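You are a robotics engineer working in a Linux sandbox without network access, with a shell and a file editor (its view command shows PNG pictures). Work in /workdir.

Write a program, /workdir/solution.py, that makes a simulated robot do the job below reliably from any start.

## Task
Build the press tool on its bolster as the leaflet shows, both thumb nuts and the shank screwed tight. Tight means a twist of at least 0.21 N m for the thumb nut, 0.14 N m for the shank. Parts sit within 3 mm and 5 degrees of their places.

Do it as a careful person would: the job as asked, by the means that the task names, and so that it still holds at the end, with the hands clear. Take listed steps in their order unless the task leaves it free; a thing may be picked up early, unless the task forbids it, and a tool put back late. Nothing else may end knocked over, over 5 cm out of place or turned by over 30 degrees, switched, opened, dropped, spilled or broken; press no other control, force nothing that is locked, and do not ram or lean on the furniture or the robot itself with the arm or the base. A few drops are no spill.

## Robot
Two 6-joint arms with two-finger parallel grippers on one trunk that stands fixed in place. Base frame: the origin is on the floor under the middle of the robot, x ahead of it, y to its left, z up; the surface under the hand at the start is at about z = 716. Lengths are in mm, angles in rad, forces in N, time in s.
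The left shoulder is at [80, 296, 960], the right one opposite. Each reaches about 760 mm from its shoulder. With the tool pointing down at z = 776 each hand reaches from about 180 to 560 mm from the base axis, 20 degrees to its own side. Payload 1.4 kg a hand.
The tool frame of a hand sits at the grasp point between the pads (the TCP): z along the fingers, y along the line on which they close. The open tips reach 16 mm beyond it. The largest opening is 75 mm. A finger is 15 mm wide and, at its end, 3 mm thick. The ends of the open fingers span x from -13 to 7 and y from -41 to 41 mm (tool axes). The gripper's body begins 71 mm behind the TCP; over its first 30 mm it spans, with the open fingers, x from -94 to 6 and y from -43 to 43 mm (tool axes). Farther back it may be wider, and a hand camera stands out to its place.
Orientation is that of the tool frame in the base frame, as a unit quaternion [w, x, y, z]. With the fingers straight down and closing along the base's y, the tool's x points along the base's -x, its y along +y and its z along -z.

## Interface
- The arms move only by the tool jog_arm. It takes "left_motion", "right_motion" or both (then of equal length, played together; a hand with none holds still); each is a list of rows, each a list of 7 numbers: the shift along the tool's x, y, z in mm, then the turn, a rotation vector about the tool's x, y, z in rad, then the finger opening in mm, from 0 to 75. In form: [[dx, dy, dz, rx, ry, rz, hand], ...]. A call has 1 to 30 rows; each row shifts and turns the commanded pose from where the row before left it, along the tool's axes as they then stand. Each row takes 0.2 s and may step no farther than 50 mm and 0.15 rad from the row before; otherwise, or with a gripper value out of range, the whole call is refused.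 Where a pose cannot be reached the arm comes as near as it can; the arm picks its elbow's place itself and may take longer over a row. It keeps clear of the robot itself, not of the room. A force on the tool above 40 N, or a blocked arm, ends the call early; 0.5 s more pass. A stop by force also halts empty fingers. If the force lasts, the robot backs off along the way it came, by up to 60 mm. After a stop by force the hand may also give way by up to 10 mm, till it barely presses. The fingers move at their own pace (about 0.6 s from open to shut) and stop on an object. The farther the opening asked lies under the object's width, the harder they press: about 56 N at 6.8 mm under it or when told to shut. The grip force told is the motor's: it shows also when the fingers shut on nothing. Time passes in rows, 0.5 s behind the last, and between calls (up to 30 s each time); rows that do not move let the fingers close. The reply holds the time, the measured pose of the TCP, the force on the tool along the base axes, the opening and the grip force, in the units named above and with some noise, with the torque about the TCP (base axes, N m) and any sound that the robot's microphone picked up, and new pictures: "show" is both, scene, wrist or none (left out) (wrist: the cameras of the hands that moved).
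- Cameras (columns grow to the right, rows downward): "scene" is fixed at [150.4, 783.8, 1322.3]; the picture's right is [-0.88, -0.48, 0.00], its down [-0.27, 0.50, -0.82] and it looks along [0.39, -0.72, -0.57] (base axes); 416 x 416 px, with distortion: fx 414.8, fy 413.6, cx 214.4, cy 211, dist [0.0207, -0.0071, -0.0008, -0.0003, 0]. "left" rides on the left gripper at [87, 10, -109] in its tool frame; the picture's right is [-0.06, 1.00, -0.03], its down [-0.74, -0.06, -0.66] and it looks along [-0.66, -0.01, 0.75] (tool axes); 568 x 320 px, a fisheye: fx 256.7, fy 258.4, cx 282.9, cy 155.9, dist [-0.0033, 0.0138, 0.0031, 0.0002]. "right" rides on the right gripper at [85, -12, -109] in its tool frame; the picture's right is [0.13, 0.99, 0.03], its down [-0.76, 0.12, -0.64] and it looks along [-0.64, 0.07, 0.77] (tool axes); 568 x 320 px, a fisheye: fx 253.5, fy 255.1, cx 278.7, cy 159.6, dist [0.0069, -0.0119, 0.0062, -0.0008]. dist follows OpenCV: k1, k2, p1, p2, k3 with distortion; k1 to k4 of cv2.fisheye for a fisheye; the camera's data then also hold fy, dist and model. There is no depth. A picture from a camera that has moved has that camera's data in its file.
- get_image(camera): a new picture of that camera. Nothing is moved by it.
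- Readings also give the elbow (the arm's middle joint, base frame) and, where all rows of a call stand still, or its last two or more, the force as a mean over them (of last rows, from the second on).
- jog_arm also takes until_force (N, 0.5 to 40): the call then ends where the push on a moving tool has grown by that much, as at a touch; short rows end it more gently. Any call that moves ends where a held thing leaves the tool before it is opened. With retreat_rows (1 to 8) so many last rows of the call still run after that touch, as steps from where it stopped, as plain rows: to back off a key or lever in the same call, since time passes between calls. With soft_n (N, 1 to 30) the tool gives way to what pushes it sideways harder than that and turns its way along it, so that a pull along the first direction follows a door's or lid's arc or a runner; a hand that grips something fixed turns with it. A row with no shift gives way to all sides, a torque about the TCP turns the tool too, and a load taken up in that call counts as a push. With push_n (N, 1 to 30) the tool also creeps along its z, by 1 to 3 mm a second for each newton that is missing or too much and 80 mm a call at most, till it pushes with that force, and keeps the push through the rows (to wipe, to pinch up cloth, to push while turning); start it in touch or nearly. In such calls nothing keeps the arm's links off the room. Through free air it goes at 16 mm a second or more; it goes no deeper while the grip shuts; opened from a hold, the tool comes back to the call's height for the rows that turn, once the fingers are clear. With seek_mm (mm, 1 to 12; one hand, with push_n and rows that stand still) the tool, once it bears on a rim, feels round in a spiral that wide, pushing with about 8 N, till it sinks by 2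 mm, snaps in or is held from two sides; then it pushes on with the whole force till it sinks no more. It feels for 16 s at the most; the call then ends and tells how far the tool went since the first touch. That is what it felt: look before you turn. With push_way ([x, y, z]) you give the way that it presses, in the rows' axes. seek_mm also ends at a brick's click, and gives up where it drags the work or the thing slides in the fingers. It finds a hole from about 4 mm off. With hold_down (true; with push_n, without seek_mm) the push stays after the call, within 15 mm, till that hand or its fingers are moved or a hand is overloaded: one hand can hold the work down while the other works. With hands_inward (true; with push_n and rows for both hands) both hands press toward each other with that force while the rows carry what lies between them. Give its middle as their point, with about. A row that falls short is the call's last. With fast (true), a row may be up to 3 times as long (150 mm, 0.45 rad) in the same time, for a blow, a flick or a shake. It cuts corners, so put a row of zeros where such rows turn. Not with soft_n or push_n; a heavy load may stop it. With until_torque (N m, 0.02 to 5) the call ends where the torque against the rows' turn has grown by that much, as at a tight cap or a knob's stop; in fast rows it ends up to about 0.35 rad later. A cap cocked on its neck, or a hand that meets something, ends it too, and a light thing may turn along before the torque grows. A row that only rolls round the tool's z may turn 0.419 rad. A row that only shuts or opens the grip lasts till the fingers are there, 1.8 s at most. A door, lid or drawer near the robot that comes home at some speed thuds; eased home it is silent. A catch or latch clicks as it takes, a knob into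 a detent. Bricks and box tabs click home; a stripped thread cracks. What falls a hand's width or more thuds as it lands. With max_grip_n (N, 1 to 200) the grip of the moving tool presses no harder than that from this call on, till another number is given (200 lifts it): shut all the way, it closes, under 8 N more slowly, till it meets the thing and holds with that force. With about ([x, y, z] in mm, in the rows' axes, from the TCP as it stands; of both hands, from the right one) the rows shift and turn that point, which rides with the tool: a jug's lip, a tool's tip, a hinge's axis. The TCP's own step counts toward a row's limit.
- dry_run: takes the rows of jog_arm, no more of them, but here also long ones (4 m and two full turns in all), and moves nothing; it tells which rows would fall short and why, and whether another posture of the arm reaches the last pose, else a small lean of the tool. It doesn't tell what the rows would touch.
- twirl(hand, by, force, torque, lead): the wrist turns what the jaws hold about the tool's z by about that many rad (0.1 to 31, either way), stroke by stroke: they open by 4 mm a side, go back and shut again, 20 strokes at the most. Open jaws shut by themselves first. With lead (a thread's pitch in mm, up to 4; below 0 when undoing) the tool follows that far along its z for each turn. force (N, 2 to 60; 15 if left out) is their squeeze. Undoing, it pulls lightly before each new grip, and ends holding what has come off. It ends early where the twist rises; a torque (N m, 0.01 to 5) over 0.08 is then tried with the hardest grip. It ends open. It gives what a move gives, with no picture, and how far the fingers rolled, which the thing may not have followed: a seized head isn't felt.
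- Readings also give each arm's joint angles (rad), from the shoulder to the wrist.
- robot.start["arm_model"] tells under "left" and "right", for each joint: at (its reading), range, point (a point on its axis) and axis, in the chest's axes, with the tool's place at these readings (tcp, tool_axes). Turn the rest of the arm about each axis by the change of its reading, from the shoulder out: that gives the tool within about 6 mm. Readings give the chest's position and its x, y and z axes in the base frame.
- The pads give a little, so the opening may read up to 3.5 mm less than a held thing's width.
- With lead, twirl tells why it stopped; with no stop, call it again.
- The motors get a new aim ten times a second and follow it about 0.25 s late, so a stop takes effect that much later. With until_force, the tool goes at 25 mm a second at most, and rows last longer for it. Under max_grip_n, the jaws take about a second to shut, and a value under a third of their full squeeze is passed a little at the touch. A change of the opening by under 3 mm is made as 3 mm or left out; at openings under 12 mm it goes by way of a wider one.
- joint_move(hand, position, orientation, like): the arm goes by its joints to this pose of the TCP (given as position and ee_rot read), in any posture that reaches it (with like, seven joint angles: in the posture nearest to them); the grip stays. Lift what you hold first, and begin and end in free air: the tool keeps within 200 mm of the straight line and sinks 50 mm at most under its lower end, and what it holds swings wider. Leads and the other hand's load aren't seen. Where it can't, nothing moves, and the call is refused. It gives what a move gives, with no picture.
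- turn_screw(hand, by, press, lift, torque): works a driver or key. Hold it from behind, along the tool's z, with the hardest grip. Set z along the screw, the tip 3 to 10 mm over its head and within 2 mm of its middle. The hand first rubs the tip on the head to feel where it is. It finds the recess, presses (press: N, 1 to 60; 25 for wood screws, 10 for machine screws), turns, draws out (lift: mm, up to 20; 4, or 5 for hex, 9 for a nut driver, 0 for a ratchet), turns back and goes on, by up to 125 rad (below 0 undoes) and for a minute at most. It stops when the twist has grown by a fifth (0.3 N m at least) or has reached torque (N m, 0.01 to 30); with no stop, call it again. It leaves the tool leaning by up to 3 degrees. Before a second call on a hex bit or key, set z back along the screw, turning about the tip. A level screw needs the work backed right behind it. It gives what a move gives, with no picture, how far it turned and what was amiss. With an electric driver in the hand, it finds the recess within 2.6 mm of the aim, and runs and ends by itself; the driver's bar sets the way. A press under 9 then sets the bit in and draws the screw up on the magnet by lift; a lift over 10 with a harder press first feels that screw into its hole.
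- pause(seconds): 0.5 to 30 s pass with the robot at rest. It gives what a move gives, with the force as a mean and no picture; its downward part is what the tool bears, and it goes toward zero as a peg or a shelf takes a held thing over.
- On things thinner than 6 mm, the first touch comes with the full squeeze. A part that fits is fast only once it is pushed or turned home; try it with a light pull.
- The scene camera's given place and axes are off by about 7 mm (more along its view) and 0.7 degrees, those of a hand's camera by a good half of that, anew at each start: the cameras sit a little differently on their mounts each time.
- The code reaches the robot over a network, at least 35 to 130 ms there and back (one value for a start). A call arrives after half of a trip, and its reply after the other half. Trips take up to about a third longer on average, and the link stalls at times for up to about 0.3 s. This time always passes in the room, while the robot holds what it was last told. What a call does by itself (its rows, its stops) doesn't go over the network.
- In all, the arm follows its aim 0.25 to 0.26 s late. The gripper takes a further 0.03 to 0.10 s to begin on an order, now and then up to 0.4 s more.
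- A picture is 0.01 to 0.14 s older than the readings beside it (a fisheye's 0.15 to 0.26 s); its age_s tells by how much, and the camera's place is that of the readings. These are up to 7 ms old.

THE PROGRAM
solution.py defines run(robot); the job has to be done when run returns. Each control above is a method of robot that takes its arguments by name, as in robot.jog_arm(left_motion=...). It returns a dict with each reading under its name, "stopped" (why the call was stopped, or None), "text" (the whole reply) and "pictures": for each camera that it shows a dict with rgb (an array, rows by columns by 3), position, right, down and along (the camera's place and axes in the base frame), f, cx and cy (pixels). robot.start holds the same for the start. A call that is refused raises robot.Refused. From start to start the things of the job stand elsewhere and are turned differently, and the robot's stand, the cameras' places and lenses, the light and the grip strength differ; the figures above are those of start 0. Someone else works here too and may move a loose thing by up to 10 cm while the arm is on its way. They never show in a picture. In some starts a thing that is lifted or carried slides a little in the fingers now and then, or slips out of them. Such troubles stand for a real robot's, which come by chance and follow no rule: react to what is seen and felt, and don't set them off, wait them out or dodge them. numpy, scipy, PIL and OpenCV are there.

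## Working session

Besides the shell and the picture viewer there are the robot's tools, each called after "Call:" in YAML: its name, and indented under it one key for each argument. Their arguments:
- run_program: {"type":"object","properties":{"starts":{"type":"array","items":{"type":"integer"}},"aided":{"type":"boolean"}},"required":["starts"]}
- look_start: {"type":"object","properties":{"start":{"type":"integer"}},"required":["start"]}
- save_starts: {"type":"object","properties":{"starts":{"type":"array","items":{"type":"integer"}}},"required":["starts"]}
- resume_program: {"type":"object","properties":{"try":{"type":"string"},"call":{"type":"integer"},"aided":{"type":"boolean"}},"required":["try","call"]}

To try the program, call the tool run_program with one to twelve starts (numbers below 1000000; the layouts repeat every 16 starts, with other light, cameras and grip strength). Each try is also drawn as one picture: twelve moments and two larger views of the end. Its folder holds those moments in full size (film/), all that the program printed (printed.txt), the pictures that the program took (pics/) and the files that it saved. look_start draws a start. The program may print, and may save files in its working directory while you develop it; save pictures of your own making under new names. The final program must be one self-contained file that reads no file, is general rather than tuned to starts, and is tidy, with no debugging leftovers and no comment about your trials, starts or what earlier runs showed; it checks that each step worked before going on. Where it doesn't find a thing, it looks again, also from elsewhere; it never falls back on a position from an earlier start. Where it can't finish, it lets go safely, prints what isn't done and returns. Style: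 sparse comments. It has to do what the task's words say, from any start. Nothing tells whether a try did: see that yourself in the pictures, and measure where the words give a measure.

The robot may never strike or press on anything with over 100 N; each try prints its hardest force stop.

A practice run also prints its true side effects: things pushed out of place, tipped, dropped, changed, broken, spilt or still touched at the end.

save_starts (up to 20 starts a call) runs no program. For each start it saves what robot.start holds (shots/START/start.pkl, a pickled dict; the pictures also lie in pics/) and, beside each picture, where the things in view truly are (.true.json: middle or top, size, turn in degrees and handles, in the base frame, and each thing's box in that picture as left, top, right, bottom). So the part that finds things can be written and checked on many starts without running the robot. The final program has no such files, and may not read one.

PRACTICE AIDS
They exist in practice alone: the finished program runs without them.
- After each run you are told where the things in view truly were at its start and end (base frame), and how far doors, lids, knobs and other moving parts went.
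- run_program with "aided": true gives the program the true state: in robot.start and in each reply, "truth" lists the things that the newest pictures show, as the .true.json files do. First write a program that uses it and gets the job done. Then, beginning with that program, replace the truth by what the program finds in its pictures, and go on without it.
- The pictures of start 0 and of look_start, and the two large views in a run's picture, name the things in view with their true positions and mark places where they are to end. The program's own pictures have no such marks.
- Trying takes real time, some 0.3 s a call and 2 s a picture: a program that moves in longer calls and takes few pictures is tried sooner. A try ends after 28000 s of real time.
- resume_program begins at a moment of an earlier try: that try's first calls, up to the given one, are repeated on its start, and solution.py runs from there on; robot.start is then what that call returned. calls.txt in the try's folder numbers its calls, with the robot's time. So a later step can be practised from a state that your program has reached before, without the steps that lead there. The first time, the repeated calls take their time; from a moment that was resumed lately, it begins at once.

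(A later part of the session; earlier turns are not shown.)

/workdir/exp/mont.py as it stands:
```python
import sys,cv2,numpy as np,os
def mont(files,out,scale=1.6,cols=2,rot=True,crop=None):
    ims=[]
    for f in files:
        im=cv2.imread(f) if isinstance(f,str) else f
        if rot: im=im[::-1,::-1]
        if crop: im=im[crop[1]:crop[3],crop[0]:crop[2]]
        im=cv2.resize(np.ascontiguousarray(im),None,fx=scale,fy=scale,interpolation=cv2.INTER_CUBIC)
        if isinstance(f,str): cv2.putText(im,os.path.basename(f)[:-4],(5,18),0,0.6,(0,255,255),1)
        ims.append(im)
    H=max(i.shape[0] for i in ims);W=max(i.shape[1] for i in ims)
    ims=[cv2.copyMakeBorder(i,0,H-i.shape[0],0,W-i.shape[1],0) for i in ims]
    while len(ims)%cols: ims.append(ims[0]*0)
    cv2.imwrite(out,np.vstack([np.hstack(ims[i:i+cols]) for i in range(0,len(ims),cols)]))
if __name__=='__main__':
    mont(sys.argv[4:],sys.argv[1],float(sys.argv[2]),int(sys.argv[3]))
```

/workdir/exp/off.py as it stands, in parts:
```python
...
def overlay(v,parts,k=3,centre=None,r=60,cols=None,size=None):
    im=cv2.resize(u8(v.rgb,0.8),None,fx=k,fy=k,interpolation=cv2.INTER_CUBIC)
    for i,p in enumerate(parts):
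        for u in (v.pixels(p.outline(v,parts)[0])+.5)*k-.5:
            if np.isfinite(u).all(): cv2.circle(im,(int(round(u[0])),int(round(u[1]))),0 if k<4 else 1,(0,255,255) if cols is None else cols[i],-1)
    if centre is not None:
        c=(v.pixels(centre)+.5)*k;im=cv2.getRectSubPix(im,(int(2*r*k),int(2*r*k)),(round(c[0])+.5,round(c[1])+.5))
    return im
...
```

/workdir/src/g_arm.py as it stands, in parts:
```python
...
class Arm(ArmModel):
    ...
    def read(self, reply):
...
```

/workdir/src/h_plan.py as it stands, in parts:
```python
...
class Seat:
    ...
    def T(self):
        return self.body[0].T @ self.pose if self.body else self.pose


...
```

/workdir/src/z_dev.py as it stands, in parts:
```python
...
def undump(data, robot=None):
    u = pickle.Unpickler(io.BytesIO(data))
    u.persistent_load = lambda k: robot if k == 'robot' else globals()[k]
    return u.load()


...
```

```bash
cd /workdir && cat src/i_hand.py src/k_job.py src/z_dev.py; cat lg; cat exp/off.py exp/res.py; ls exp runs | head -80
```

```text
# ---------------------------------------------------------------- handling a part

SLIDES = np.arange(-8, 8.1, 0.5)
AIMS = corners(*[np.arange(-4, 4.1, 0.2)] * 2, [0]).reshape(41, 41, 3)
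WIGGLE = np.array([12, 20, 16, 22, 22, 18]) * 1e-3
STEEL = 77e-6  # N / mm^3


class Lost(Trouble):
    """A part is not where it was thought to be."""

    def __init__(self, part):
        super().__init__(f"the {part.name} is not where it was")
        self.part = part


class Hold:
    """A part in an arm's fingers. It may slide and pitch between the pads, so it is watched."""

    def __init__(self, bench, arm, part, shot):
        self.bench, self.arm, self.part = bench, arm, part
        G = inv(shot.tool) @ part.T
        self.anchor = frame(G[:3, 3] * [1, 0, 1], tool_axes(0, np.arctan2(-G[0, 2], -G[2, 2])).T)
        self.lever = norm((carry(self.anchor, part.shape.skin) - PAD)[:, ::2]).max()
        self.pitches = np.arange(-int(0.5 * self.lever), int(0.5 * self.lever) + 1) * 0.5 / self.lever
        self.belief = 0.0
        arm.held, arm.load = part, STEEL * part.shape.volume
        self.track(shot)

    def track(self, shot):
        part, others = self.part, [p for p in self.bench.parts if p is not self.part]
        part.put(shot.tool @ self.anchor)
        points, tangents = part.outline(shot, others)
        pad = frame(carry(shot.tool, PAD), rot((heading(shot.tool[:3, 1]) - np.pi / 2) * Z))
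        plain = shot.without_edges([p.outline(shot, others) for p in others if p.gap_to(part) < 40])
        turns = [nudged(np.eye(4), turn=pitch * shot.tool[:3, 1], about=pad[:3, 3]) for pitch in self.pitches]
        if len(points):
            self.belief = 0.5 * self.belief + np.array(
                [plain.agreement(carry(T, points), tangents @ T[:3, :3].T, np.outer(SLIDES, pad[:3, 0])) for T in turns])
        odds = self.belief - np.log1p((SLIDES / 1.0) ** 2) - 1.5 * np.log1p((self.pitches[:, None] / 0.02) ** 2)
        i, j = np.unravel_index(odds.argmax(), odds.shape)
        part.put(frame(SLIDES[j] * pad[:3, 0]) @ turns[i] @ part.T)
        fit = fit_pose([part], [shot], others, [0.25, 0.2, 0, 0.005, 0.003, 0.004], pad, (1.5, 1.2))
        self.arm.grasp = inv(shot.tool) @ part.T
        note("  track", SLIDES[j], round(self.pitches[i] * 1e3), fit[0][:6] * [1, 1, 1, 1e3, 1e3, 1e3], fit[2])

    def foot(self, seat):
        """Where the part is against its seat."""
        return (self.arm.pose @ self.arm.grasp)[:3, 3] - seat.T[:3, 3]

    def tool(self, seat, shift):
        return nudged(seat.T @ self.spin, shift) @ inv(self.arm.grasp)

    def sight(self, seat, afresh=False):
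        shot = look(self.bench, self.arm) if afresh else self.arm.shoot()
        self.part.put(shot.tool @ self.arm.grasp)
        if seat.body:
            before = seat.T
            share = self.bench.settle(seat.body, [shot], 4 * afresh)
            note("  body", offset(before, seat.T)[[0, 1, 5]] * [1, 1, 1e3], share)
            if share < 0.35:
                raise Lost(seat.body[0])
        self.track(shot)
        dump("sight", (shot, self.bench.parts, self.part, seat))

    def put(self, stop):
        arm, seat = self.arm, stop.seat
        foot, top = self.foot(seat), max(seat.mouths, default=0)
        engaged = norm(foot[:2]) < 3.5 and foot[2] < top - 1.5
        wanted = inv(seat.T) @ arm.pose if engaged else stop.tool
        across = (wanted @ arm.grasp)[:3, 1]
        self.spin = frame(R=rot((heading(across) - np.pi / 2 if self.part.shape.round else np.pi * (across[1] < 0)) * Z))
        if not engaged:
            withdraw(arm, 30)
            travel(self.bench, arm, self.tool(seat, (top + 14) * Z))
            self.sight(seat, afresh=True)
        for mouth in seat.mouths:
            if self.foot(seat)[2] > mouth - 1.5:
                self.enter(seat, mouth)
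        if not seat.mouths:
            arm.reach(self.tool(seat, 4 * Z), (3, 3, 2.5))
        self.lower(seat, stop.lift, seat.force)
        if not seat.mouths:
            self.part.put(nudged(seat.T, self.foot(seat) * [1, 1, 0]))
        else:
            self.part.put(nudged(seat.T, max(0, self.foot(seat)[2]) * Z))
        release(arm, min(stop.opening, self.part.shape.width + 12))

    def enter(self, seat, mouth):
        """Pecks at the likeliest spot that is left until the part drops into the opening."""
        odds = (1 + (norm(AIMS) / 0.9) ** 2) ** -2
        for attempt in range(30):
            aim = AIMS.reshape(-1, 3)[blur(odds, 2.5).argmax()]
            self.arm.reach(self.tool(seat, aim + mouth * Z), (2, 2, 2), above=6, tries=4)
            self.sight(seat)
            self.arm.reach(self.tool(seat, aim + mouth * Z), (0.5, 0.5, 3.5), above=5.5, tries=4,
                           turn=0.03 if self.part.shape.round else 0.004)
            self.arm.dip(self.foot(seat)[2] - mouth, 4)
            foot = self.foot(seat) - mouth * Z
            note("PECK", self.part.name, attempt, aim[:2], foot)
            if foot[2] < -5:
                return
            if (foot[2] < -1.8 or norm(foot[:2]) < 0.8 and attempt % 3 == 0) and self.lower(seat, mouth - 6, min(seat.force, 16)) < mouth - 4.5:
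                return
            self.touched(foot[2] + 0.4)
            odds *= 1 - 0.75 * np.exp(-(norm(AIMS - foot * [1, 1, 0]) / 0.7) ** 2)
        raise Trouble(f"the {self.part.name} does not go in")

    def touched(self, height):
        """Corrects the part's depth in the fingers after it bore on something at this seeming height."""
        shift = frame(-0.8 * height * self.arm.pose[2, :3])
        self.anchor, self.arm.grasp = shift @ self.anchor, shift @ self.arm.grasp
        self.belief *= abs(height) < 0.7

    def lower(self, seat, goal, most):
        """Guides the part down to a height over its seat, pressing and wiggling where it sticks."""
        arm, force = self.arm, 0.0
        height = self.foot(seat)[2]
        while height > goal:
            path = arm.line(self.tool(seat, height * Z), self.tool(seat, max(goal - 2, height - (8 if force else 20)) * Z), 2.5)
            way = np.tanh((path[-1] - arm.solve(self.tool(seat, height * Z))) / 0.003)
            path += path[-1:] * (5 if force else 1)
            push = -force * arm.rates()[2] / STIFFNESS
            push /= max(1, abs(push).max() / 0.3)
            shake = [WIGGLE * np.sin(k * np.array([1.6, 1.9, 1.4, 1.5, 1.3, 1.7])) * (force > 0) for k in range(len(path))]
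            arm.send([q + arm.lead(q, way) + push + s for q, s in zip(path, shake[::-1])])
            before, height = height, self.foot(seat)[2]
            note("  lower", force, self.foot(seat), offset(seat.T @ self.spin, arm.pose @ arm.grasp)[3:] * 1e3, felt(arm)[0])
            if before - height < (1.5 if force else 4):
                if force >= most or force and height < goal + 1.2:
                    break
                force = min(force + 6, most)
        return height


def look(bench, arm):
    shot = arm.shoot()
    count = locate(shot, bench.marks)
    note("  look", count, shot.wobble * [1, 1, 1, 1e3, 1e3, 1e3])
    return shot


def travel(bench, arm, T):
    arm.sync()
    arm.bias[:] = 0
    arm.follow(route(bench, arm, arm.solve(T)), 1)


def withdraw(arm, height):
    arm.follow([raised(arm, arm.q, arm.pose[2, 3] + z) for z in np.linspace(4, height, int(height / 7) + 1)], 1)


def release(arm, opening):
    part, arm.load = arm.held, 0.0
    arm.ease()
    arm.grip(opening)
    arm.held, arm.grasp = None, np.eye(4)
    withdraw(arm, 14 + max(0, part.skin[:, 2].max() - carry(arm.pose, TIP * Z)[2]))


def confirm(bench, part, shot, radius):
    """Updates a part's place from a close picture, or raises Lost."""
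    before = part.T
    share = bench.settle([part], [shot], radius)
    evidence = bench.evidence(part, [shot])
    note("  confirm", offset(before, part.T)[[0, 1, 5]] * [1, 1, 1e3], share, evidence)
    dump("confirm", (shot, bench.parts, part))
    if evidence is not None and evidence < 0.08:
        raise Lost(part)


def pick(bench, part, stop):
    arm = stop.arm
    part.put(stop.seat.T)
    hover = (14 + max(0, part.solids[0].points[:, 2].max() - carry(part.T @ stop.tool, TIP * Z)[2])) * Z
    arm.opening = stop.opening
    travel(bench, arm, nudged(part.T @ stop.tool, hover))
    confirm(bench, part, look(bench, arm), 4)
    T = part.T @ stop.tool
    arm.reach(nudged(T, hover - 4 * Z), (2.5, 2.5, 5), tries=3, turn=0.03)
    arm.follow(arm.line(nudged(T, hover - 4 * Z), nudged(T, 5 * Z), 6))
    arm.reach(T, (1.4, 1.4, 1.0), turn=0.03)
    arm.grip(0)
    note("GRIP", part.name, arm.gap - part.shape.width, offset(T, arm.pose)[:3])
    if not -2.5 < arm.gap - part.shape.width < 1.2:
        arm.grip(max(arm.gap + 8, stop.opening))
        withdraw(arm, hover[2])
        raise Lost(part)
    shot = look(bench, arm)
    hold = Hold(bench, arm, part, shot)
    dump("grip", (shot, bench.parts, part))
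    return hold


# ---------------------------------------------------------------- the job

# Tool poses of the left hand for the survey: x, y, z, yaw, tilt, side lean. The right hand mirrors them.
SURVEY = [(250, 420, 165, 0.3, -0.5, 0), (260, 230, 165, -0.2, -0.5, 0.15), (270, 40, 155, -0.1, -0.45, -0.1),
          (390, 0, 155, -1.4, -0.05, 0.1), (470, 70, 155, 0.4, 0, -0.1), (400, 170, 180, -0.4, -0.2, 0),
          (390, 330, 155, 0.9, -0.2, 0.2), (270, 560, 160, 1.0, -0.3, 0), (380, 480, 165, 0, -0.2, -0.1),
          (480, 520, 160, 0.7, 0.2, 0), (510, 400, 155, -0.7, -0.05, 0), (520, 220, 155, 0.1, 0.1, 0.1),
          (470, 50, 160, -0.5, 0.15, 0), (380, 120, 160, 0.8, 0, 0)]

# The leaflet's steps: places along the bolster, level of the seat, levels of the openings, free slide, push.
Step = namedtuple("Step", "name places level mouths slack force")
STEPS = [Step("dowel", (-DOWEL_X, DOWEL_X), 3.0, [21.1], 0, 30),
         Step("die plate", (0,), 21.1, [59.0], 0, 18),
         Step("spacer", (-DOWEL_X, DOWEL_X), 34.8, [59.0], 12, 12),
         Step("stripper plate", (0,), 44.1, [59.0], 0, 18),
         Step("pillar", (-PILLAR_X, PILLAR_X), 3.0, [21.1], 0, 30),
         Step("spring", (-PILLAR_X, PILLAR_X), 21.1, [99.4], 20, 6),
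         Step("bush", (-PILLAR_X, PILLAR_X), 63.3, [99.4], 15, 18),
         Step("punch plate", (0,), 67.4, [99.4, 86.5], 0, 18),
         Step("thin punch", (-PUNCH_X, PUNCH_X), 44.0, [81.0], 15, 12),
         Step("thick punch", (0,), 44.0, [81.0], 15, 12),
         Step("head plate", (0,), 90.2, [113.2], 0, 18)]


class Builder:
    def __init__(self, robot):
        self.arms = [Arm(robot, side) for side in ("left", "right")]
        self.bench, self.active = None, None

    def parked(self, arm):
        return frame(PARKING * [1, arm.sign, 1], tool_axes(0.9 * arm.sign))

    def use(self, arm):
        """Parks the other arm, so that only one is over the bench at a time."""
        if self.active not in (arm, None):
            travel(self.bench, self.active, self.parked(self.active))
        self.active = arm

    def survey_poses(self, arm):
        poses = [frame([x, arm.sign * y, z], tool_axes(arm.sign * yaw, tilt, arm.sign * side))
                 for x, y, z, yaw, tilt, side in SURVEY]
        return [T for T in poses if arm.leeway(arm.postures(T)) > 0.03]

    def survey(self):
        """Calibrates both arms and finds the parts."""
        self.arms[1].follow([self.arms[1].solve(self.parked(self.arms[1]))])
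        shots = []
        for arm in self.arms:
            taken, fingers = [], []
            for n, T in enumerate(self.survey_poses(arm)):
                arm.opening = 0
                arm.follow([arm.solve(T)], 2)
                taken.append((arm.picture(), arm, arm.q, arm.command - arm.q, 0))
                if n in (1, 5):
                    fingers.append((taken[-1][0], 0))
                    for gap in (75, 35):
                        arm.grip(gap)
                        fingers.append((arm.picture(), arm.gap))
            arm.follow([arm.solve(self.parked(arm))])
            arm.fit_mount(fingers)
            shots += [Shot(*state) for state in taken]
        self.bench = Bench(shots)
        self.bench.find(shots)
        self.bench.built = self.bench.named("bolster")
        note("SURVEY", self.bench.size, self.bench.missing())
        dump("survey", (self, shots))

    def height_left(self, arm, part, seat):
        """Looks how far a part that was let go still stands above its seat."""
        bench, shot = self.bench, look(self.bench, arm)
        bench.settle(seat.body, [shot], 2)
        heights = np.arange(-1.5, max(seat.mouths) + 1.5, 0.5)
        merits = []
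        for height in heights:
            part.put(nudged(seat.T, height * Z))
            merits.append(best_shift([part], [shot], bench.parts, 0)[0])
        height = heights[np.argmax(merits)]
        part.put(nudged(seat.T, height * Z))
        note("SEEN", part.name, height, max(merits), merits[3], bench.evidence(part, [shot]))
        dump("seen", (shot, bench.parts, part, seat))
        if max(merits) < 0.15:
            raise Lost(part)
        return height

    def install(self, step, x):
        bench, size = self.bench, self.bench.size
        goal = Seat(frame(np.array([x, 0, step.level]) * size), list(bench.built),
                    [(mouth - step.level) * size for mouth in step.mouths], step.slack, step.force)
        for _ in range(6):
            part = min((p for p in bench.named(step.name) if p not in bench.built), key=lambda p: norm(p.T[:3, 3] - goal.T[:3, 3]))
            note("PLAN", step.name, x, part.centre)
            start, _ = plan(bench, self.arms, part, goal)
            self.use(start.arm)
            hold = pick(bench, part, start)
            _, stop = plan(bench, self.arms, part, goal)
            hold.put(stop)
            if stop.seat is goal and self.height_left(start.arm, part, goal) < 1.6:
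                part.put(goal.T)
                bench.built.append(part)
                return
        raise Trouble(f"the {step.name} is not in its place")

    def build(self):
        if self.bench is None:
            self.survey()
        for step, x in [(step, x) for step in STEPS for x in step.places][len(self.bench.built) - 1:]:
            dump("state_" + step.name, self)
            self.install(step, x)
        dump("state_end", self)
        self.use(None)


def run(robot):
    Builder(robot).build()
# ---------------------------------------------------------------- development only
import pickle, sys, types, io, base64, zlib, time, traceback
np.set_printoptions(precision=1, suppress=True, linewidth=200)
DEV = types.SimpleNamespace(calls=0, time=0.0, log=None, replies=[], pics=0)


def note(*a):
    if DEV.log is None:
        DEV.log = open('log.txt', 'w')
    print(f'[{DEV.calls} {DEV.time:.0f}]', *(f'{x:.2f}' if isinstance(x, (float, np.floating)) else x for x in a), file=DEV.log, flush=True)


class Spy:
    def __init__(self, robot):
        self._r, self.start, self.Refused = robot, robot.start, robot.Refused

    def __getattr__(self, name):
        def call(**k):
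            DEV.calls += 1
            o = getattr(self._r, name)(**k)
            DEV.time = o.get('time', DEV.time)
            DEV.last = o if 'left_position' in o else DEV.last
            DEV.replies.append((DEV.calls, name, k, {a: b for a, b in o.items() if a != 'pictures'}))
            odd = [l for l in o['text'].splitlines() if not l.startswith(('time:', 'left_', 'right_', 'chest', 'left joints allow', 'right joints allow'))]
            if name != 'get_image' and (odd or o.get('stopped')):
                note('!!', name, o.get('stopped'), odd)
            return o
        return call


class Dumper(pickle.Pickler):
    def persistent_id(self, obj):
        if isinstance(obj, Spy):
            return 'robot'
        if isinstance(obj, type) and globals().get(obj.__name__) is obj and obj.__module__ == Solid.__module__:
            return obj.__name__

    def reducer_override(self, obj):
        if isinstance(obj, View):
            d = {k: v for k, v in obj.__dict__.items() if k not in ('open_pixels', 'colours', 'grain', 'rgb')}
            white = obj.arm.white if hasattr(obj, 'arm') else 1
            d['_png'] = cv2.imencode('.png', (obj.rgb * white).round().clip(0, 255).astype(np.uint8))[1].tobytes(), white
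            return object.__new__, (type(obj),), d
        return NotImplemented


def _view_state(self, d):
    png, white = d.pop('_png', (None, None))
    self.__dict__.update(d)
    if png is not None:
        self.rgb = (cv2.imdecode(np.frombuffer(png, np.uint8), 1) / white).astype(np.float32)


View.__setstate__ = _view_state


def dump(name, obj):
    with open(f'{DEV.calls:04d}_{name.replace(" ", "_")}.pkl', 'wb') as f:
        Dumper(f, 4).dump(obj)


def undump(data, robot=None):
    u = pickle.Unpickler(io.BytesIO(data))
    u.persistent_load = lambda k: robot if k == 'robot' else globals()[k]
    return u.load()


def felt(arm):
    return np.array(DEV.last[arm.side + '_ft_force']), np.array(DEV.last[arm.side + '_torque']) * 1e3


final_run = globals().get('run')


def run(robot):
    robot, t = Spy(robot), time.time()
    DEV.last = robot.start
    try:
        (globals().get('experiment') or final_run)(robot)
    except Exception:
        note(traceback.format_exc())
        print("EXC", traceback.format_exc().splitlines()[-1])
    finally:
        note('END wall', time.time() - t)
        pickle.dump(DEV.replies, open('replies.pkl', 'wb'))
#!/bin/bash
sed -e 's/  */ /g; s/\[ /[/g; s/ \]/]/g; s/\. / /g; s/\.\]/]/g' /workdir/runs/$1*/log.txt
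# offline helpers: load sources, build calibrated surveys
import pickle,glob,sys,time,json,os
sys.path.insert(0,'/workdir/exp')
from mont import mont
for f in sorted(glob.glob('/workdir/src/[a-z]_*.py')): exec(compile(open(f).read(),f,'exec'))
np.set_printoptions(precision=2,suppress=True,linewidth=200)
def readq(arm,o):
    q=np.array(o[arm.side+'_joint angles'])[JOINTS];T,J,_=arm.chain(q)
    w=np.array([10,10,10,1e3,1e3,1e3]);m=offset(T,frame(o[arm.side+'_position']-BENCH_HEIGHT*Z,quat_matrix(o[arm.side+'_ee_rot'])))*w;J=J*w[:,None]
    return q+np.linalg.solve(J.T@J+1e6*np.eye(6),J.T@m)
def load_survey(s,fresh=False):
    fn=f'/workdir/exp/cache/s{s}.pkl'
    if os.path.exists(fn) and not fresh: return pickle.load(open(fn,'rb'))
    log=pickle.load(open(f'/workdir/runs/006_start{s}/log.pkl','rb'));st=log[0][2];shots=[];arms=[]
    for h in('left','right'):
        arm=ArmModel(h,st);V=[];arms.append(arm)
        for n,k,o in log:
            if 'left_position' in o: last=o
            if n=='get_image' and k['camera']==h: V.append((o['pictures'][h],last))
        assert arm.fit_mount([(V[i][0],V[i][1][h+'_finger_gap']) for i in(2,3,7,8,9)])
        for p,o in V:
            if o[h+'_finger_gap']<5:
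                q=readq(arm,o);shots.append(Shot(p,arm,q,o['qc'][h]-q,0))
    marks=calibrate(shots)
    os.makedirs('/workdir/exp/cache',exist_ok=True)
    r=(arms,shots,marks,st['truth']);pickle.dump(r,open(fn,'wb'));return r
def u8(a,g=1.): return (255*(np.clip(a,0,255)/255)**g).astype(np.uint8)[...,::-1].copy()
def note(*a): pass
def mosaic(shots,b,step=1.6,z=8):
    xs=np.arange(110,860,step);ys=np.arange(-680,680,step);g=corners(xs,ys,[z]).reshape(len(xs),len(ys),3);t=0;n=1e-9
    for v in shots:
        px=v.pixels(g);r=v.eye-g;w=v.sample(px,v.open_pixels).clip(0,1).round()*(r[...,2]/norm(r))**8*(200/norm(r))**2
        t=t+w[...,None]*v.sample(px);n=n+w[...,None]
    im=u8(t/n,0.8)
    P=lambda p:((p[:,[1,0]]-[ys[0],xs[0]])/step).round().astype(np.int32)
    for p in b.parts:
        cv2.polylines(im,[cv2.convexHull(P(p.skin+4*unit(p.skin-p.centre)))],True,(255,0,255),1)
    cv2.polylines(im,[cv2.convexHull(P(b.leaflet.points))],True,(0,255,255),1)
    for c in cv2.findContours((b.margin>0).astype(np.uint8),cv2.RETR_LIST,cv2.CHAIN_APPROX_NONE)[0]:
        cv2.polylines(im,[P(CELLS[c[:,0,1],c[:,0,0]])],True,(255,255,0),1)
    return im
def overlay(v,parts,k=3,centre=None,r=60,cols=None,size=None):
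    im=cv2.resize(u8(v.rgb,0.8),None,fx=k,fy=k,interpolation=cv2.INTER_CUBIC)
    for i,p in enumerate(parts):
        for u in (v.pixels(p.outline(v,parts)[0])+.5)*k-.5:
            if np.isfinite(u).all(): cv2.circle(im,(int(round(u[0])),int(round(u[1]))),0 if k<4 else 1,(0,255,255) if cols is None else cols[i],-1)
    if centre is not None:
        c=(v.pixels(centre)+.5)*k;im=cv2.getRectSubPix(im,(int(2*r*k),int(2*r*k)),(round(c[0])+.5,round(c[1])+.5))
    return im
def crops(shots,p,n=4,mm=45,size=260,parts=()):
    p=np.array(p,float);out=[]
    for v in nearest_views(shots,p,n):
        r=mm*256/norm(v.eye-p);out.append(cv2.resize(overlay(v,list(parts),size/2/r,p,r),(size,size)))
    return out
def experiment(robot):
    job=undump(STATE,robot)
    for arm in job.arms: arm.read(robot.start)
    job.build()
exp:
005_start0.ba
005_start7.ba
a1.py
ba.py
base0.py
base1.py
cache
dims.py
e1.py
e2.py
e3.py
fing.pkl
fing.py
fing2.py
fit.py
fit2.py
kin.py
mont.py
o1
o2
off.py
par.sh
res.py
t1.py
t10.py
t11.py
t12.py
t13.py
t14.py
t15.py
t16.py
t17.py
t18.py
t19.py
t2.py
t20.py
t3.py
t4.py
t5.py
t6.py
t7.py
t8.py
t9.py
vis.py

runs:
002_start0
004_start0
004_start1
005_start0
005_start7
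006_start0
006_start1
006_start10
006_start11
006_start2
006_start3
006_start4
006_start5
006_start6
006_start7
006_start8
006_start9
007_start13
007_start14
007_start3
007_start7
008_start7
009_start7
010_start10
010_start5
010_start7
```

View /workdir/runs/010_start10/film.png

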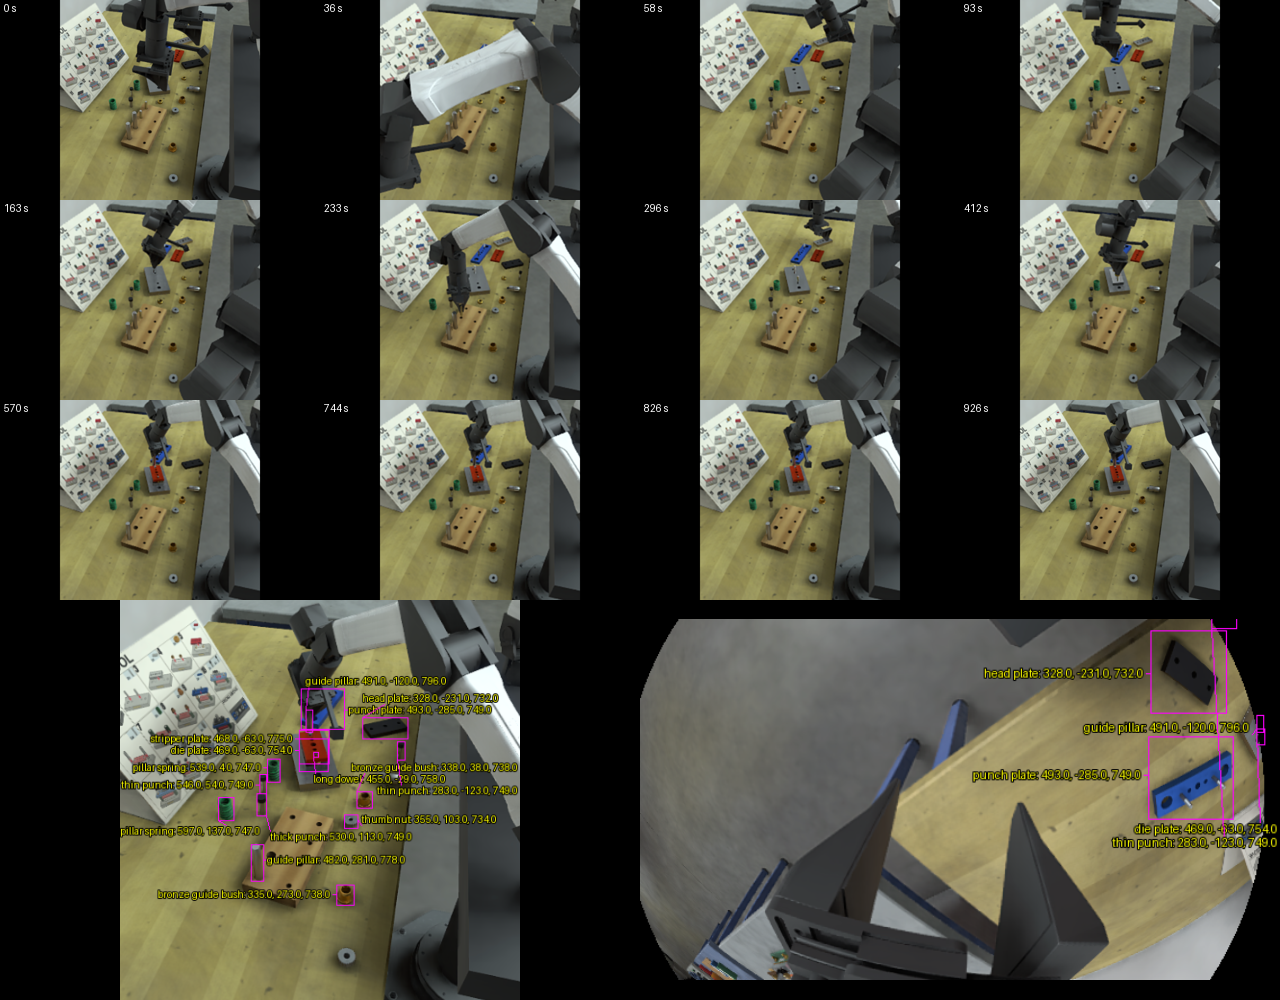

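```bash
cd /workdir && ./lg 010_start7 | grep -v -E "reach|trim|cand|look|route" | head -90; cat exp/t14.py; ls runs/010_start7 | head -50
```

```text
[75 97] SURVEY 1.02 []
[75 97] PLAN dowel -36.80 [542.8 131.3 32.3]
[75 97] way 3.92 [(array([543., 131., 4]), np.int64(0), 24, np.float64(0.97)), (array([441., -85., 3]), np.int64(0), 24, np.float64(0.95))]
[77 125] confirm [-1.2 0.9 0] 0.64 0.29
[86 142] GRIP dowel -0.59 [0.5 -0.1 -1]
[87 142] track 2.50 15 [0 0 0 -0.1 0 0] 0.71
[87 142] way 2.94 [(array([544., 131., 4]), np.int64(0), 24, np.float64(0.0)), (array([441., -85., 3]), np.int64(0), 24, np.float64(0.94))]
[90 148] body [-0.1 -0 2.3] 0.91
[90 148] track 2.50 0 [0.1 -0 0 -0.7 -0.2 -0] 0.67
[94 154] body [-1.9 1.6 -2] 0.84
[94 154] track 2.50 0 [0 -0 0 -0.9 -0.1 -0] 0.63
[97 160] PECK dowel 0 [0 0] [-0.1 -0.6 -0.7]
[98 162] lower 0.00 [0.4 -1.4 15.3] [-3 1.8 5.5] [0.1 -1.4 4]
[99 164] lower 6.00 [2.6 -1 12.1] [-9.9 -3 6.2] [0.8 -1.1 9.8]
[100 166] lower 0.00 [0.8 -1.6 12] [-7 -1.7 2.9] [-0.5 -0.1 7.7]
[101 168] lower 6.00 [0.8 -2.9 10.9] [-9.3 -3.5 2.3] [-1.7 0.9 11.2]
[102 170] lower 12.00 [0.1 -2 -1.1] [-8.6 -1.9 1.1] [-3 2.6 13.4]
[106 175] SEEN dowel 0.50 0.36 0.35 0.36
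[106 175] PLAN dowel 36.80 [526.8 180.4 32.3]
[106 175] way 2.49 [(array([527., 180., 4]), np.int64(0), 0, np.float64(0.31)), (array([435., -10., 3]), np.int64(0), 0, np.float64(0.18))]
[108 179] confirm [0.5 1 0] 0.74 0.31
[117 196] GRIP dowel -0.79 [1.7 -0 2.7]
[118 196] track -0.50 0 [-0 -0 -0 0.2 -0.2 -0] 0.34
[118 196] way 2.19 [(array([529., 181., 4]), np.int64(0), 0, np.float64(0.0)), (array([435., -10., 3]), np.int64(0), 0, np.float64(0.19))]
[121 201] body [-0.3 -0.1 -1.1] 0.91
[121 201] track 3.00 14 [-0.2 -0 -0 -0.8 0.1 -0] 0.81
[123 203] body [-0.9 -0.9 -3.4] 0.91
[123 203] track 3.00 14 [-0.1 0 -0 0.8 0.1 0.1] 0.52
[124 205] PECK dowel 0 [0 0] [0.6 -0.7 -0.4]
[126 208] body [-0.6 1.1 1.6] 0.89
[126 208] track 3.00 14 [-0.1 0.1 -0 0.9 0 0.1] 0.75
[129 213] PECK dowel 1 [0 0] [-0.7 -0.7 -3]
[130 215] lower 0.00 [-1.1 -0.6 15.2] [0.9 9.5 -17] [4.7 -4.4 7.4]
[131 217] lower 6.00 [-0.5 -0.2 10.9] [6.2 -3.4 -12.3] [-2 0.5 8.8]
[132 219] lower 0.00 [-0.9 -0.1 11.1] [9 -4.1 -12.1] [-0.2 1.1 8.6]
[133 221] lower 6.00 [-0.6 -0.1 10.6] [13 -10.9 -11.1] [2.3 -1.2 12.1]
[134 224] lower 12.00 [-1 -0.8 -1] [10.3 -14 -11.8] [-0.9 0.3 13.1]
[138 228] SEEN dowel 0.00 0.48 0.48 0.48
[138 228] PLAN die plate 0 [577.9 -404.6 7]
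[138 228] way 3.56 [(array([578., -405., -0]), np.int64(1), 24, np.float64(0.4)), (array([438., -48., 22]), np.int64(1), 24, np.float64(1.17))]
[142 240] confirm [-0.4 -0.8 0.6] 0.92 0.86
[148 252] GRIP die plate -0.36 [0.7 0.7 -0.6]
[149 252] track -1.50 9 [-0.1 -0.2 -0 -1.4 0.5 4] 0.74
[149 252] way 3.17 [(array([576., -404., 0]), np.int64(1), 24, np.float64(0.0)), (array([438., -48., 22]), np.int64(1), 24, np.float64(1.17))]
[152 260] body [0.3 -4.6 -0.7] 0.86
[152 260] track -1.50 9 [-0 -0.2 -0 -0.5 1 4.9] 0.71
[154 262] body [-0.7 0.7 1.4] 0.93
[154 262] track -1.50 9 [-0 -0.3 -0 0.2 1 4.5] 0.71
[157 268] PECK die plate 0 [0 0] [1.1 1 3]
[160 272] body [-0.5 -0.6 15.7] 0.90
[160 272] track 2.50 -9 [-0.1 -0.2 0 -1 -3.1 1.9] 0.63
[164 280] PECK die plate 1 [0 0] [0.4 0.2 0]
[168 286] body [0.5 0.8 -13.1] 0.90
[168 286] track 2.50 -18 [0.2 -0.2 0 -0.4 -0.1 4.2] 0.63
[173 296] PECK die plate 2 [-0.2 -0.2] [0.1 -2.3 0.1]
[175 298] body [-0.1 -0.3 -1.8] 0.61
[175 298] track 3.00 -18 [0.2 -0.2 0 -0.7 -2.1 3.4] 0.54
[180 308] PECK die plate 3 [-0.2 -0.2] [-0.9 0.4 -0.2]
[183 312] body [0.3 -0.2 2] 0.66
[183 312] track 3.00 -18 [0.3 -0 0 -0 -3.3 1.5] 0.48
[188 322] PECK die plate 4 [0 -0.2] [0 -0.4 -0.2]
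[190 324] body [-0 0.7 0.1] 0.65
[190 324] track 3.50 -28 [0.1 -0.1 0 -0 -0.4 0.7] 0.52
[191 326] PECK die plate 5 [-0.2 0] [0.7 -0.2 -0.3]
[194 330] body [0.2 -0.5 -3.2] 0.88
[194 330] track 3.50 -28 [0.1 -0.1 0 -0.1 -2.1 0.8] 0.47
[199 340] PECK die plate 6 [-0.4 0] [0.3 -0.4 0.2]
[200 342] lower 0.00 [2.2 0 38.4] [3.3 -10.7 -5.8] [0.7 0.7 2.3]
[201 344] lower 6.00 [1.7 1.5 37.6] [13.5 -5.4 -4.8] [-5.6 -2.8 6.8]
[202 346] lower 12.00 [2 1.5 37.5] [12.9 -6.4 -4.8] [-2.8 -1.7 14]
[203 348] lower 16 [1.3 2.2 37.4] [11.6 -6.7 -3] [-2.7 -1.8 17.5]
[206 353] body [-0.1 0.1 1.3] 0.67
[206 353] track 4.00 -46 [0.1 -0.2 0 -0.4 -2.2 -0.6] 0.49
[207 355] PECK die plate 7 [-0.2 0.6] [-0.6 0.5 -1.4]
[209 357] body [-0 0.1 -1.6] 0.65
[209 357] track 3.00 -46 [0.2 -0.2 0 -0.3 1.1 0.6] 0.54
[211 361] PECK die plate 8 [-0.6 -0.6] [-0.8 -0.2 -0.4]
[213 363] body [-0.2 0.1 3.7] 0.79
[213 363] track 3.00 -46 [0.1 -0.1 0 -0.4 0.2 0.1] 0.50
[215 367] PECK die plate 9 [0 0.8] [0.2 0.9 -0.3]
[219 373] body [0.6 -0.3 -4.1] 0.67
[219 373] track 3.00 -46 [0.1 -0.1 0 -0.5 -0.5 0] 0.51
[224 383] PECK die plate 10 [-0.4 -1] [0.3 -2.2 -0.1]
[226 385] body [-0.3 -0 2.2] 0.80
[226 385] track 3.00 -46 [0.3 -0.1 0 -0.1 -1.4 0] 0.47
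[231 395] PECK die plate 11 [-0.4 -1] [-0.3 -1.6 -1.1]
[233 397] body [0.4 -0.3 -4] 0.66
[233 397] track 3.00 -46 [-0.2 -0.3 0 -1.2 -0.5 2.5] 0.62
[238 407] PECK die plate 12 [-0.6 -0.6] [-1.6 -1.2 -0]
[241 411] body [-0.3 -0.2 2.1] 0.91
exec(open('/workdir/exp/off.py').read())
ims=[]
for f in sorted(glob.glob('/workdir/runs/007_start7/*_over.pkl')):
    shot,parts,part=undump(open(f,'rb').read())
    B=[p for p in parts if p.name=='bolster'][0]
    for ps in ([],[part,B]):
        ims.append(overlay(shot,ps,4,part.T[:3,3]+10*Z,50)[::-1,::-1])
cv2.imwrite('/workdir/pics/t14.png',np.vstack([np.hstack(ims[0::2]),np.hstack(ims[1::2])]))
0075_state_dowel.pkl
0075_survey.pkl
0077_confirm.pkl
0087_grip.pkl
0090_sight.pkl
0094_sight.pkl
0106_seen.pkl
0106_state_dowel.pkl
0108_confirm.pkl
0118_grip.pkl
0121_sight.pkl
0123_sight.pkl
0126_sight.pkl
0138_seen.pkl
0138_state_die_plate.pkl
0142_confirm.pkl
0149_grip.pkl
0152_sight.pkl
0154_sight.pkl
0160_sight.pkl
0168_sight.pkl
0175_sight.pkl
0183_sight.pkl
0190_sight.pkl
0194_sight.pkl
0206_sight.pkl
0209_sight.pkl
0213_sight.pkl
0219_sight.pkl
0226_sight.pkl
0233_sight.pkl
0241_sight.pkl
0249_sight.pkl
0254_sight.pkl
0267_sight.pkl
0275_sight.pkl
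0282_sight.pkl
0292_sight.pkl
0297_sight.pkl
0304_sight.pkl
0312_sight.pkl
0319_sight.pkl
0326_sight.pkl
0331_sight.pkl
0336_sight.pkl
0343_sight.pkl
0350_sight.pkl
0357_sight.pkl
calls.txt
film
```

```bash
cd /workdir && cat > exp/v1.py <<'EOF'
# usage: v1.py radius zoom files... : raw + overlay of sight/grip/seen dumps
exec(open('/workdir/exp/off.py').read())
r,k=int(sys.argv[1]),int(sys.argv[2]);ims=[]
for f in sys.argv[3:]:
    d=undump(open(f,'rb').read());shot,parts,part=d[:3]
    body=list(d[3].body) if len(d)>3 else []
    ps=[part]+[p for p in body if p is not part]
    for q in ([],ps):
        ims.append(overlay(shot,q,k,part.T[:3,3]+5*Z,r,cols=[(0,255,255)]+[(255,0,255)]*30)[::-1,::-1])
cv2.imwrite('/workdir/pics/v1.png',np.vstack([np.hstack(ims[0::2]),np.hstack(ims[1::2])]))
EOF
export OMP_NUM_THREADS=1; R=runs/010_start7; python exp/v1.py 110 2 $R/0149_grip.pkl $R/0152_sight.pkl $R/0154_sight.pkl $R/0160_sight.pkl
```

```text
(no output)
```

View /workdir/pics/v1.png

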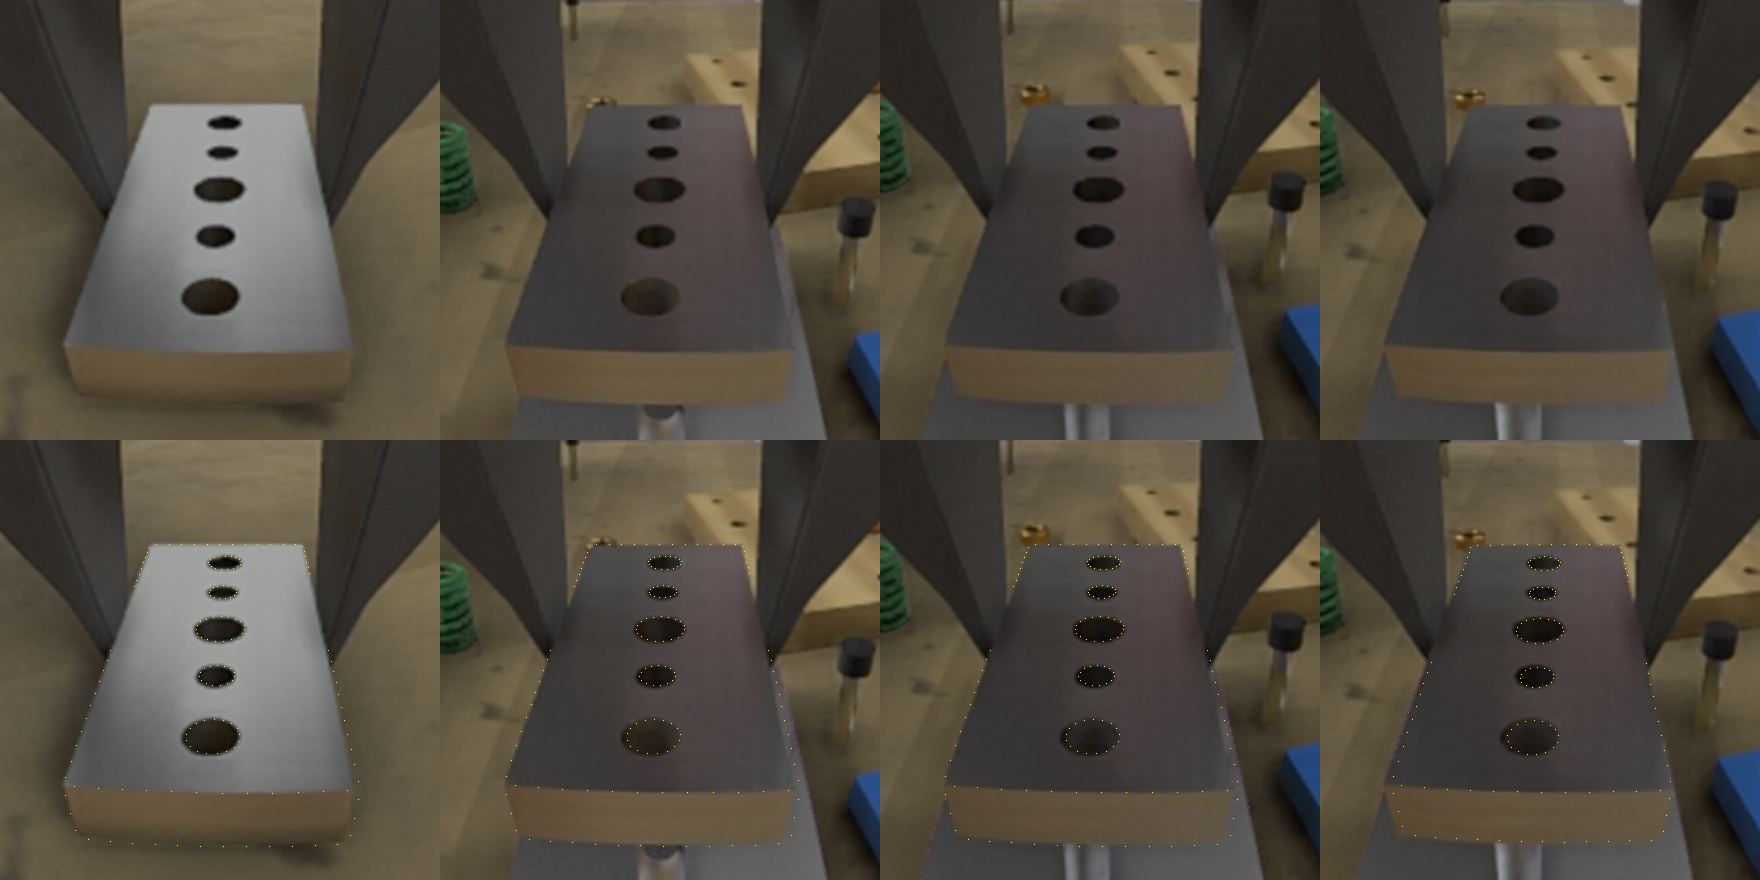

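```bash
cd /workdir && export OMP_NUM_THREADS=1; ls runs/010_start10/*.pkl | xargs -n1 basename | head -60 | tr '\n' ' '; echo; ls runs/010_start5/*.pkl | xargs -n1 basename | tr '\n' ' '; head -c 1500 truths.txt; cat > exp/v2.py <<'EOF'
# usage: v2.py radius zoom cols files... : raw crops around the part's centre
exec(open('/workdir/exp/off.py').read())
r,k,n=int(sys.argv[1]),int(sys.argv[2]),int(sys.argv[3]);ims=[]
for f in sys.argv[4:]:
    d=undump(open(f,'rb').read());shot,parts,part=d[:3]
    ims.append(overlay(shot,[],k,part.centre,r)[::-1,::-1])
ims+=[0*ims[0]]*(-len(ims)%n)
cv2.imwrite('/workdir/pics/v1.png',np.vstack([np.hstack(ims[i:i+n]) for i in range(0,len(ims),n)]))
EOF
python exp/v2.py 65 3 4 $(ls runs/010_start10/*_grip.pkl | sed -n '1p;2p;4p;7p') $(ls runs/010_start10/*_seen.pkl | sed -n '2p;3p;5p;6p')
```

```text
0075_state_dowel.pkl 0075_survey.pkl 0077_confirm.pkl 0089_grip.pkl 0092_sight.pkl 0096_sight.pkl 0104_sight.pkl 0120_seen.pkl 0120_state_dowel.pkl 0123_confirm.pkl 0130_grip.pkl 0133_sight.pkl 0135_sight.pkl 0145_sight.pkl 0159_seen.pkl 0159_state_die_plate.pkl 0162_confirm.pkl 0168_grip.pkl 0171_sight.pkl 0176_sight.pkl 0189_seen.pkl 0189_state_spacer.pkl 0191_confirm.pkl 0196_grip.pkl 0199_sight.pkl 0202_sight.pkl 0211_seen.pkl 0211_state_spacer.pkl 0213_confirm.pkl 0224_grip.pkl 0227_sight.pkl 0232_sight.pkl 0242_sight.pkl 0252_seen.pkl 0252_state_stripper_plate.pkl 0254_confirm.pkl 0261_grip.pkl 0264_sight.pkl 0269_sight.pkl 0275_sight.pkl 0285_seen.pkl 0285_state_pillar.pkl 0288_confirm.pkl 0296_grip.pkl 0299_sight.pkl 0304_sight.pkl 0314_sight.pkl 0323_sight.pkl 0326_sight.pkl 0330_sight.pkl 0339_sight.pkl 0349_sight.pkl 0359_sight.pkl 0366_sight.pkl 0376_sight.pkl 0390_sight.pkl 0397_sight.pkl 0403_sight.pkl 0407_sight.pkl 0412_sight.pkl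 
0075_state_dowel.pkl 0075_survey.pkl 0077_confirm.pkl 0087_grip.pkl 0090_sight.pkl 0093_sight.pkl 0106_seen.pkl 0106_state_dowel.pkl 0108_confirm.pkl 0118_grip.pkl 0121_sight.pkl 0126_sight.pkl 0138_seen.pkl 0138_state_die_plate.pkl 0141_confirm.pkl 0148_grip.pkl 0151_sight.pkl 0154_sight.pkl 0165_seen.pkl 0165_state_spacer.pkl 0167_confirm.pkl 0177_grip.pkl 0180_sight.pkl 0182_sight.pkl 0191_seen.pkl 0191_state_spacer.pkl 0194_confirm.pkl 0202_grip.pkl 0205_sight.pkl 0207_sight.pkl 0214_seen.pkl 0214_state_stripper_plate.pkl 0217_confirm.pkl 0226_grip.pkl 0230_sight.pkl 0235_sight.pkl 0243_seen.pkl 0243_state_pillar.pkl 0247_confirm.pkl 0254_grip.pkl 0257_sight.pkl replies.pkl start 0 [150.4, 783.8, 1322.3]
   brass spacer [310.0, 27.0, 721.0] [20.0, 20.0, 9.0] 138.0 0 [716.0, 725.0]
   brass spacer [502.0, 198.0, 721.0] [20.0, 20.0, 9.0] 85.0 0 [716.0, 725.0]
   bronze guide bush [360.0, 144.0, 727.0] [28.0, 28.0, 22.0] 112.0 0 [716.0, 738.0]
   bronze guide bush [458.0, 400.0, 727.0] [28.0, 28.0, 22.0] 145.0 0 [716.0, 738.0]
   die plate [333.0, -245.0, 723.0] [96.0, 45.0, 13.0] -152.0 0 [716.0, 729.0]
   guide pillar [555.0, 344.0, 766.0] [15.0, 15.0, 93.0] 171.0 0 [720.0, 813.0]
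   guide pillar [561.0, 391.0, 766.0] [15.0, 15.0, 93.0] -12.0 0 [720.0, 813.0]
   long dowel [544.0, 248.0, 747.0] [9.0, 9.0, 54.0] 20.0 0 [720.0, 774.0]
   long dowel [549.0, 296.0, 747.0] [9.0, 9.0, 54.0] 9.0 0 [720.0, 774.0]
   pillar spring [385.0, 346.0, 737.0] [25.0, 25.0, 41.0] 147.0 0 [716.0, 757.0]
   pillar spring [711.0, 332.0, 737.0] [25.0, 25.0, 41.0] -89.0 0 [716.0, 757.0]
   punch plate [585.0, -277.0, 738.0] [163.0, 45.0, 45.0] 27.0 0 [716.0, 761.0]
   stripper plate [581.0, 2.0, 721.0] [96.0, 45.0, 9.0] 153.0 0 [716.0, 725.0]
   thick punch [430.0, 337.0, 738.0] [16.0, 16.0, 45.0] 84.0 0 [716.0, 761.0]
   thin punch [395.0, -62.0, 738.0] [13.0, 13.0, 45.0] -150.0 0 [716.0, 761.0]
   thin punch [647.0, 344.0, 738.0] [13.0, 13.0, 45.0] -115.0 0 [716.0, 761.0]
start 1 [238.8, -758.5, 1872.2]
   brass spacer [251.0, 40.0, 729.0] [21.0, 21.0, 10.0] -151.0 0 [724.0, 734.0]
   brass spacer [346.0, 457.0, 729.0] [21.0, 21.0, 10.0] 178.0 0 [724.0, 734.0]
   broxargs: basename: terminated by signal 13
```

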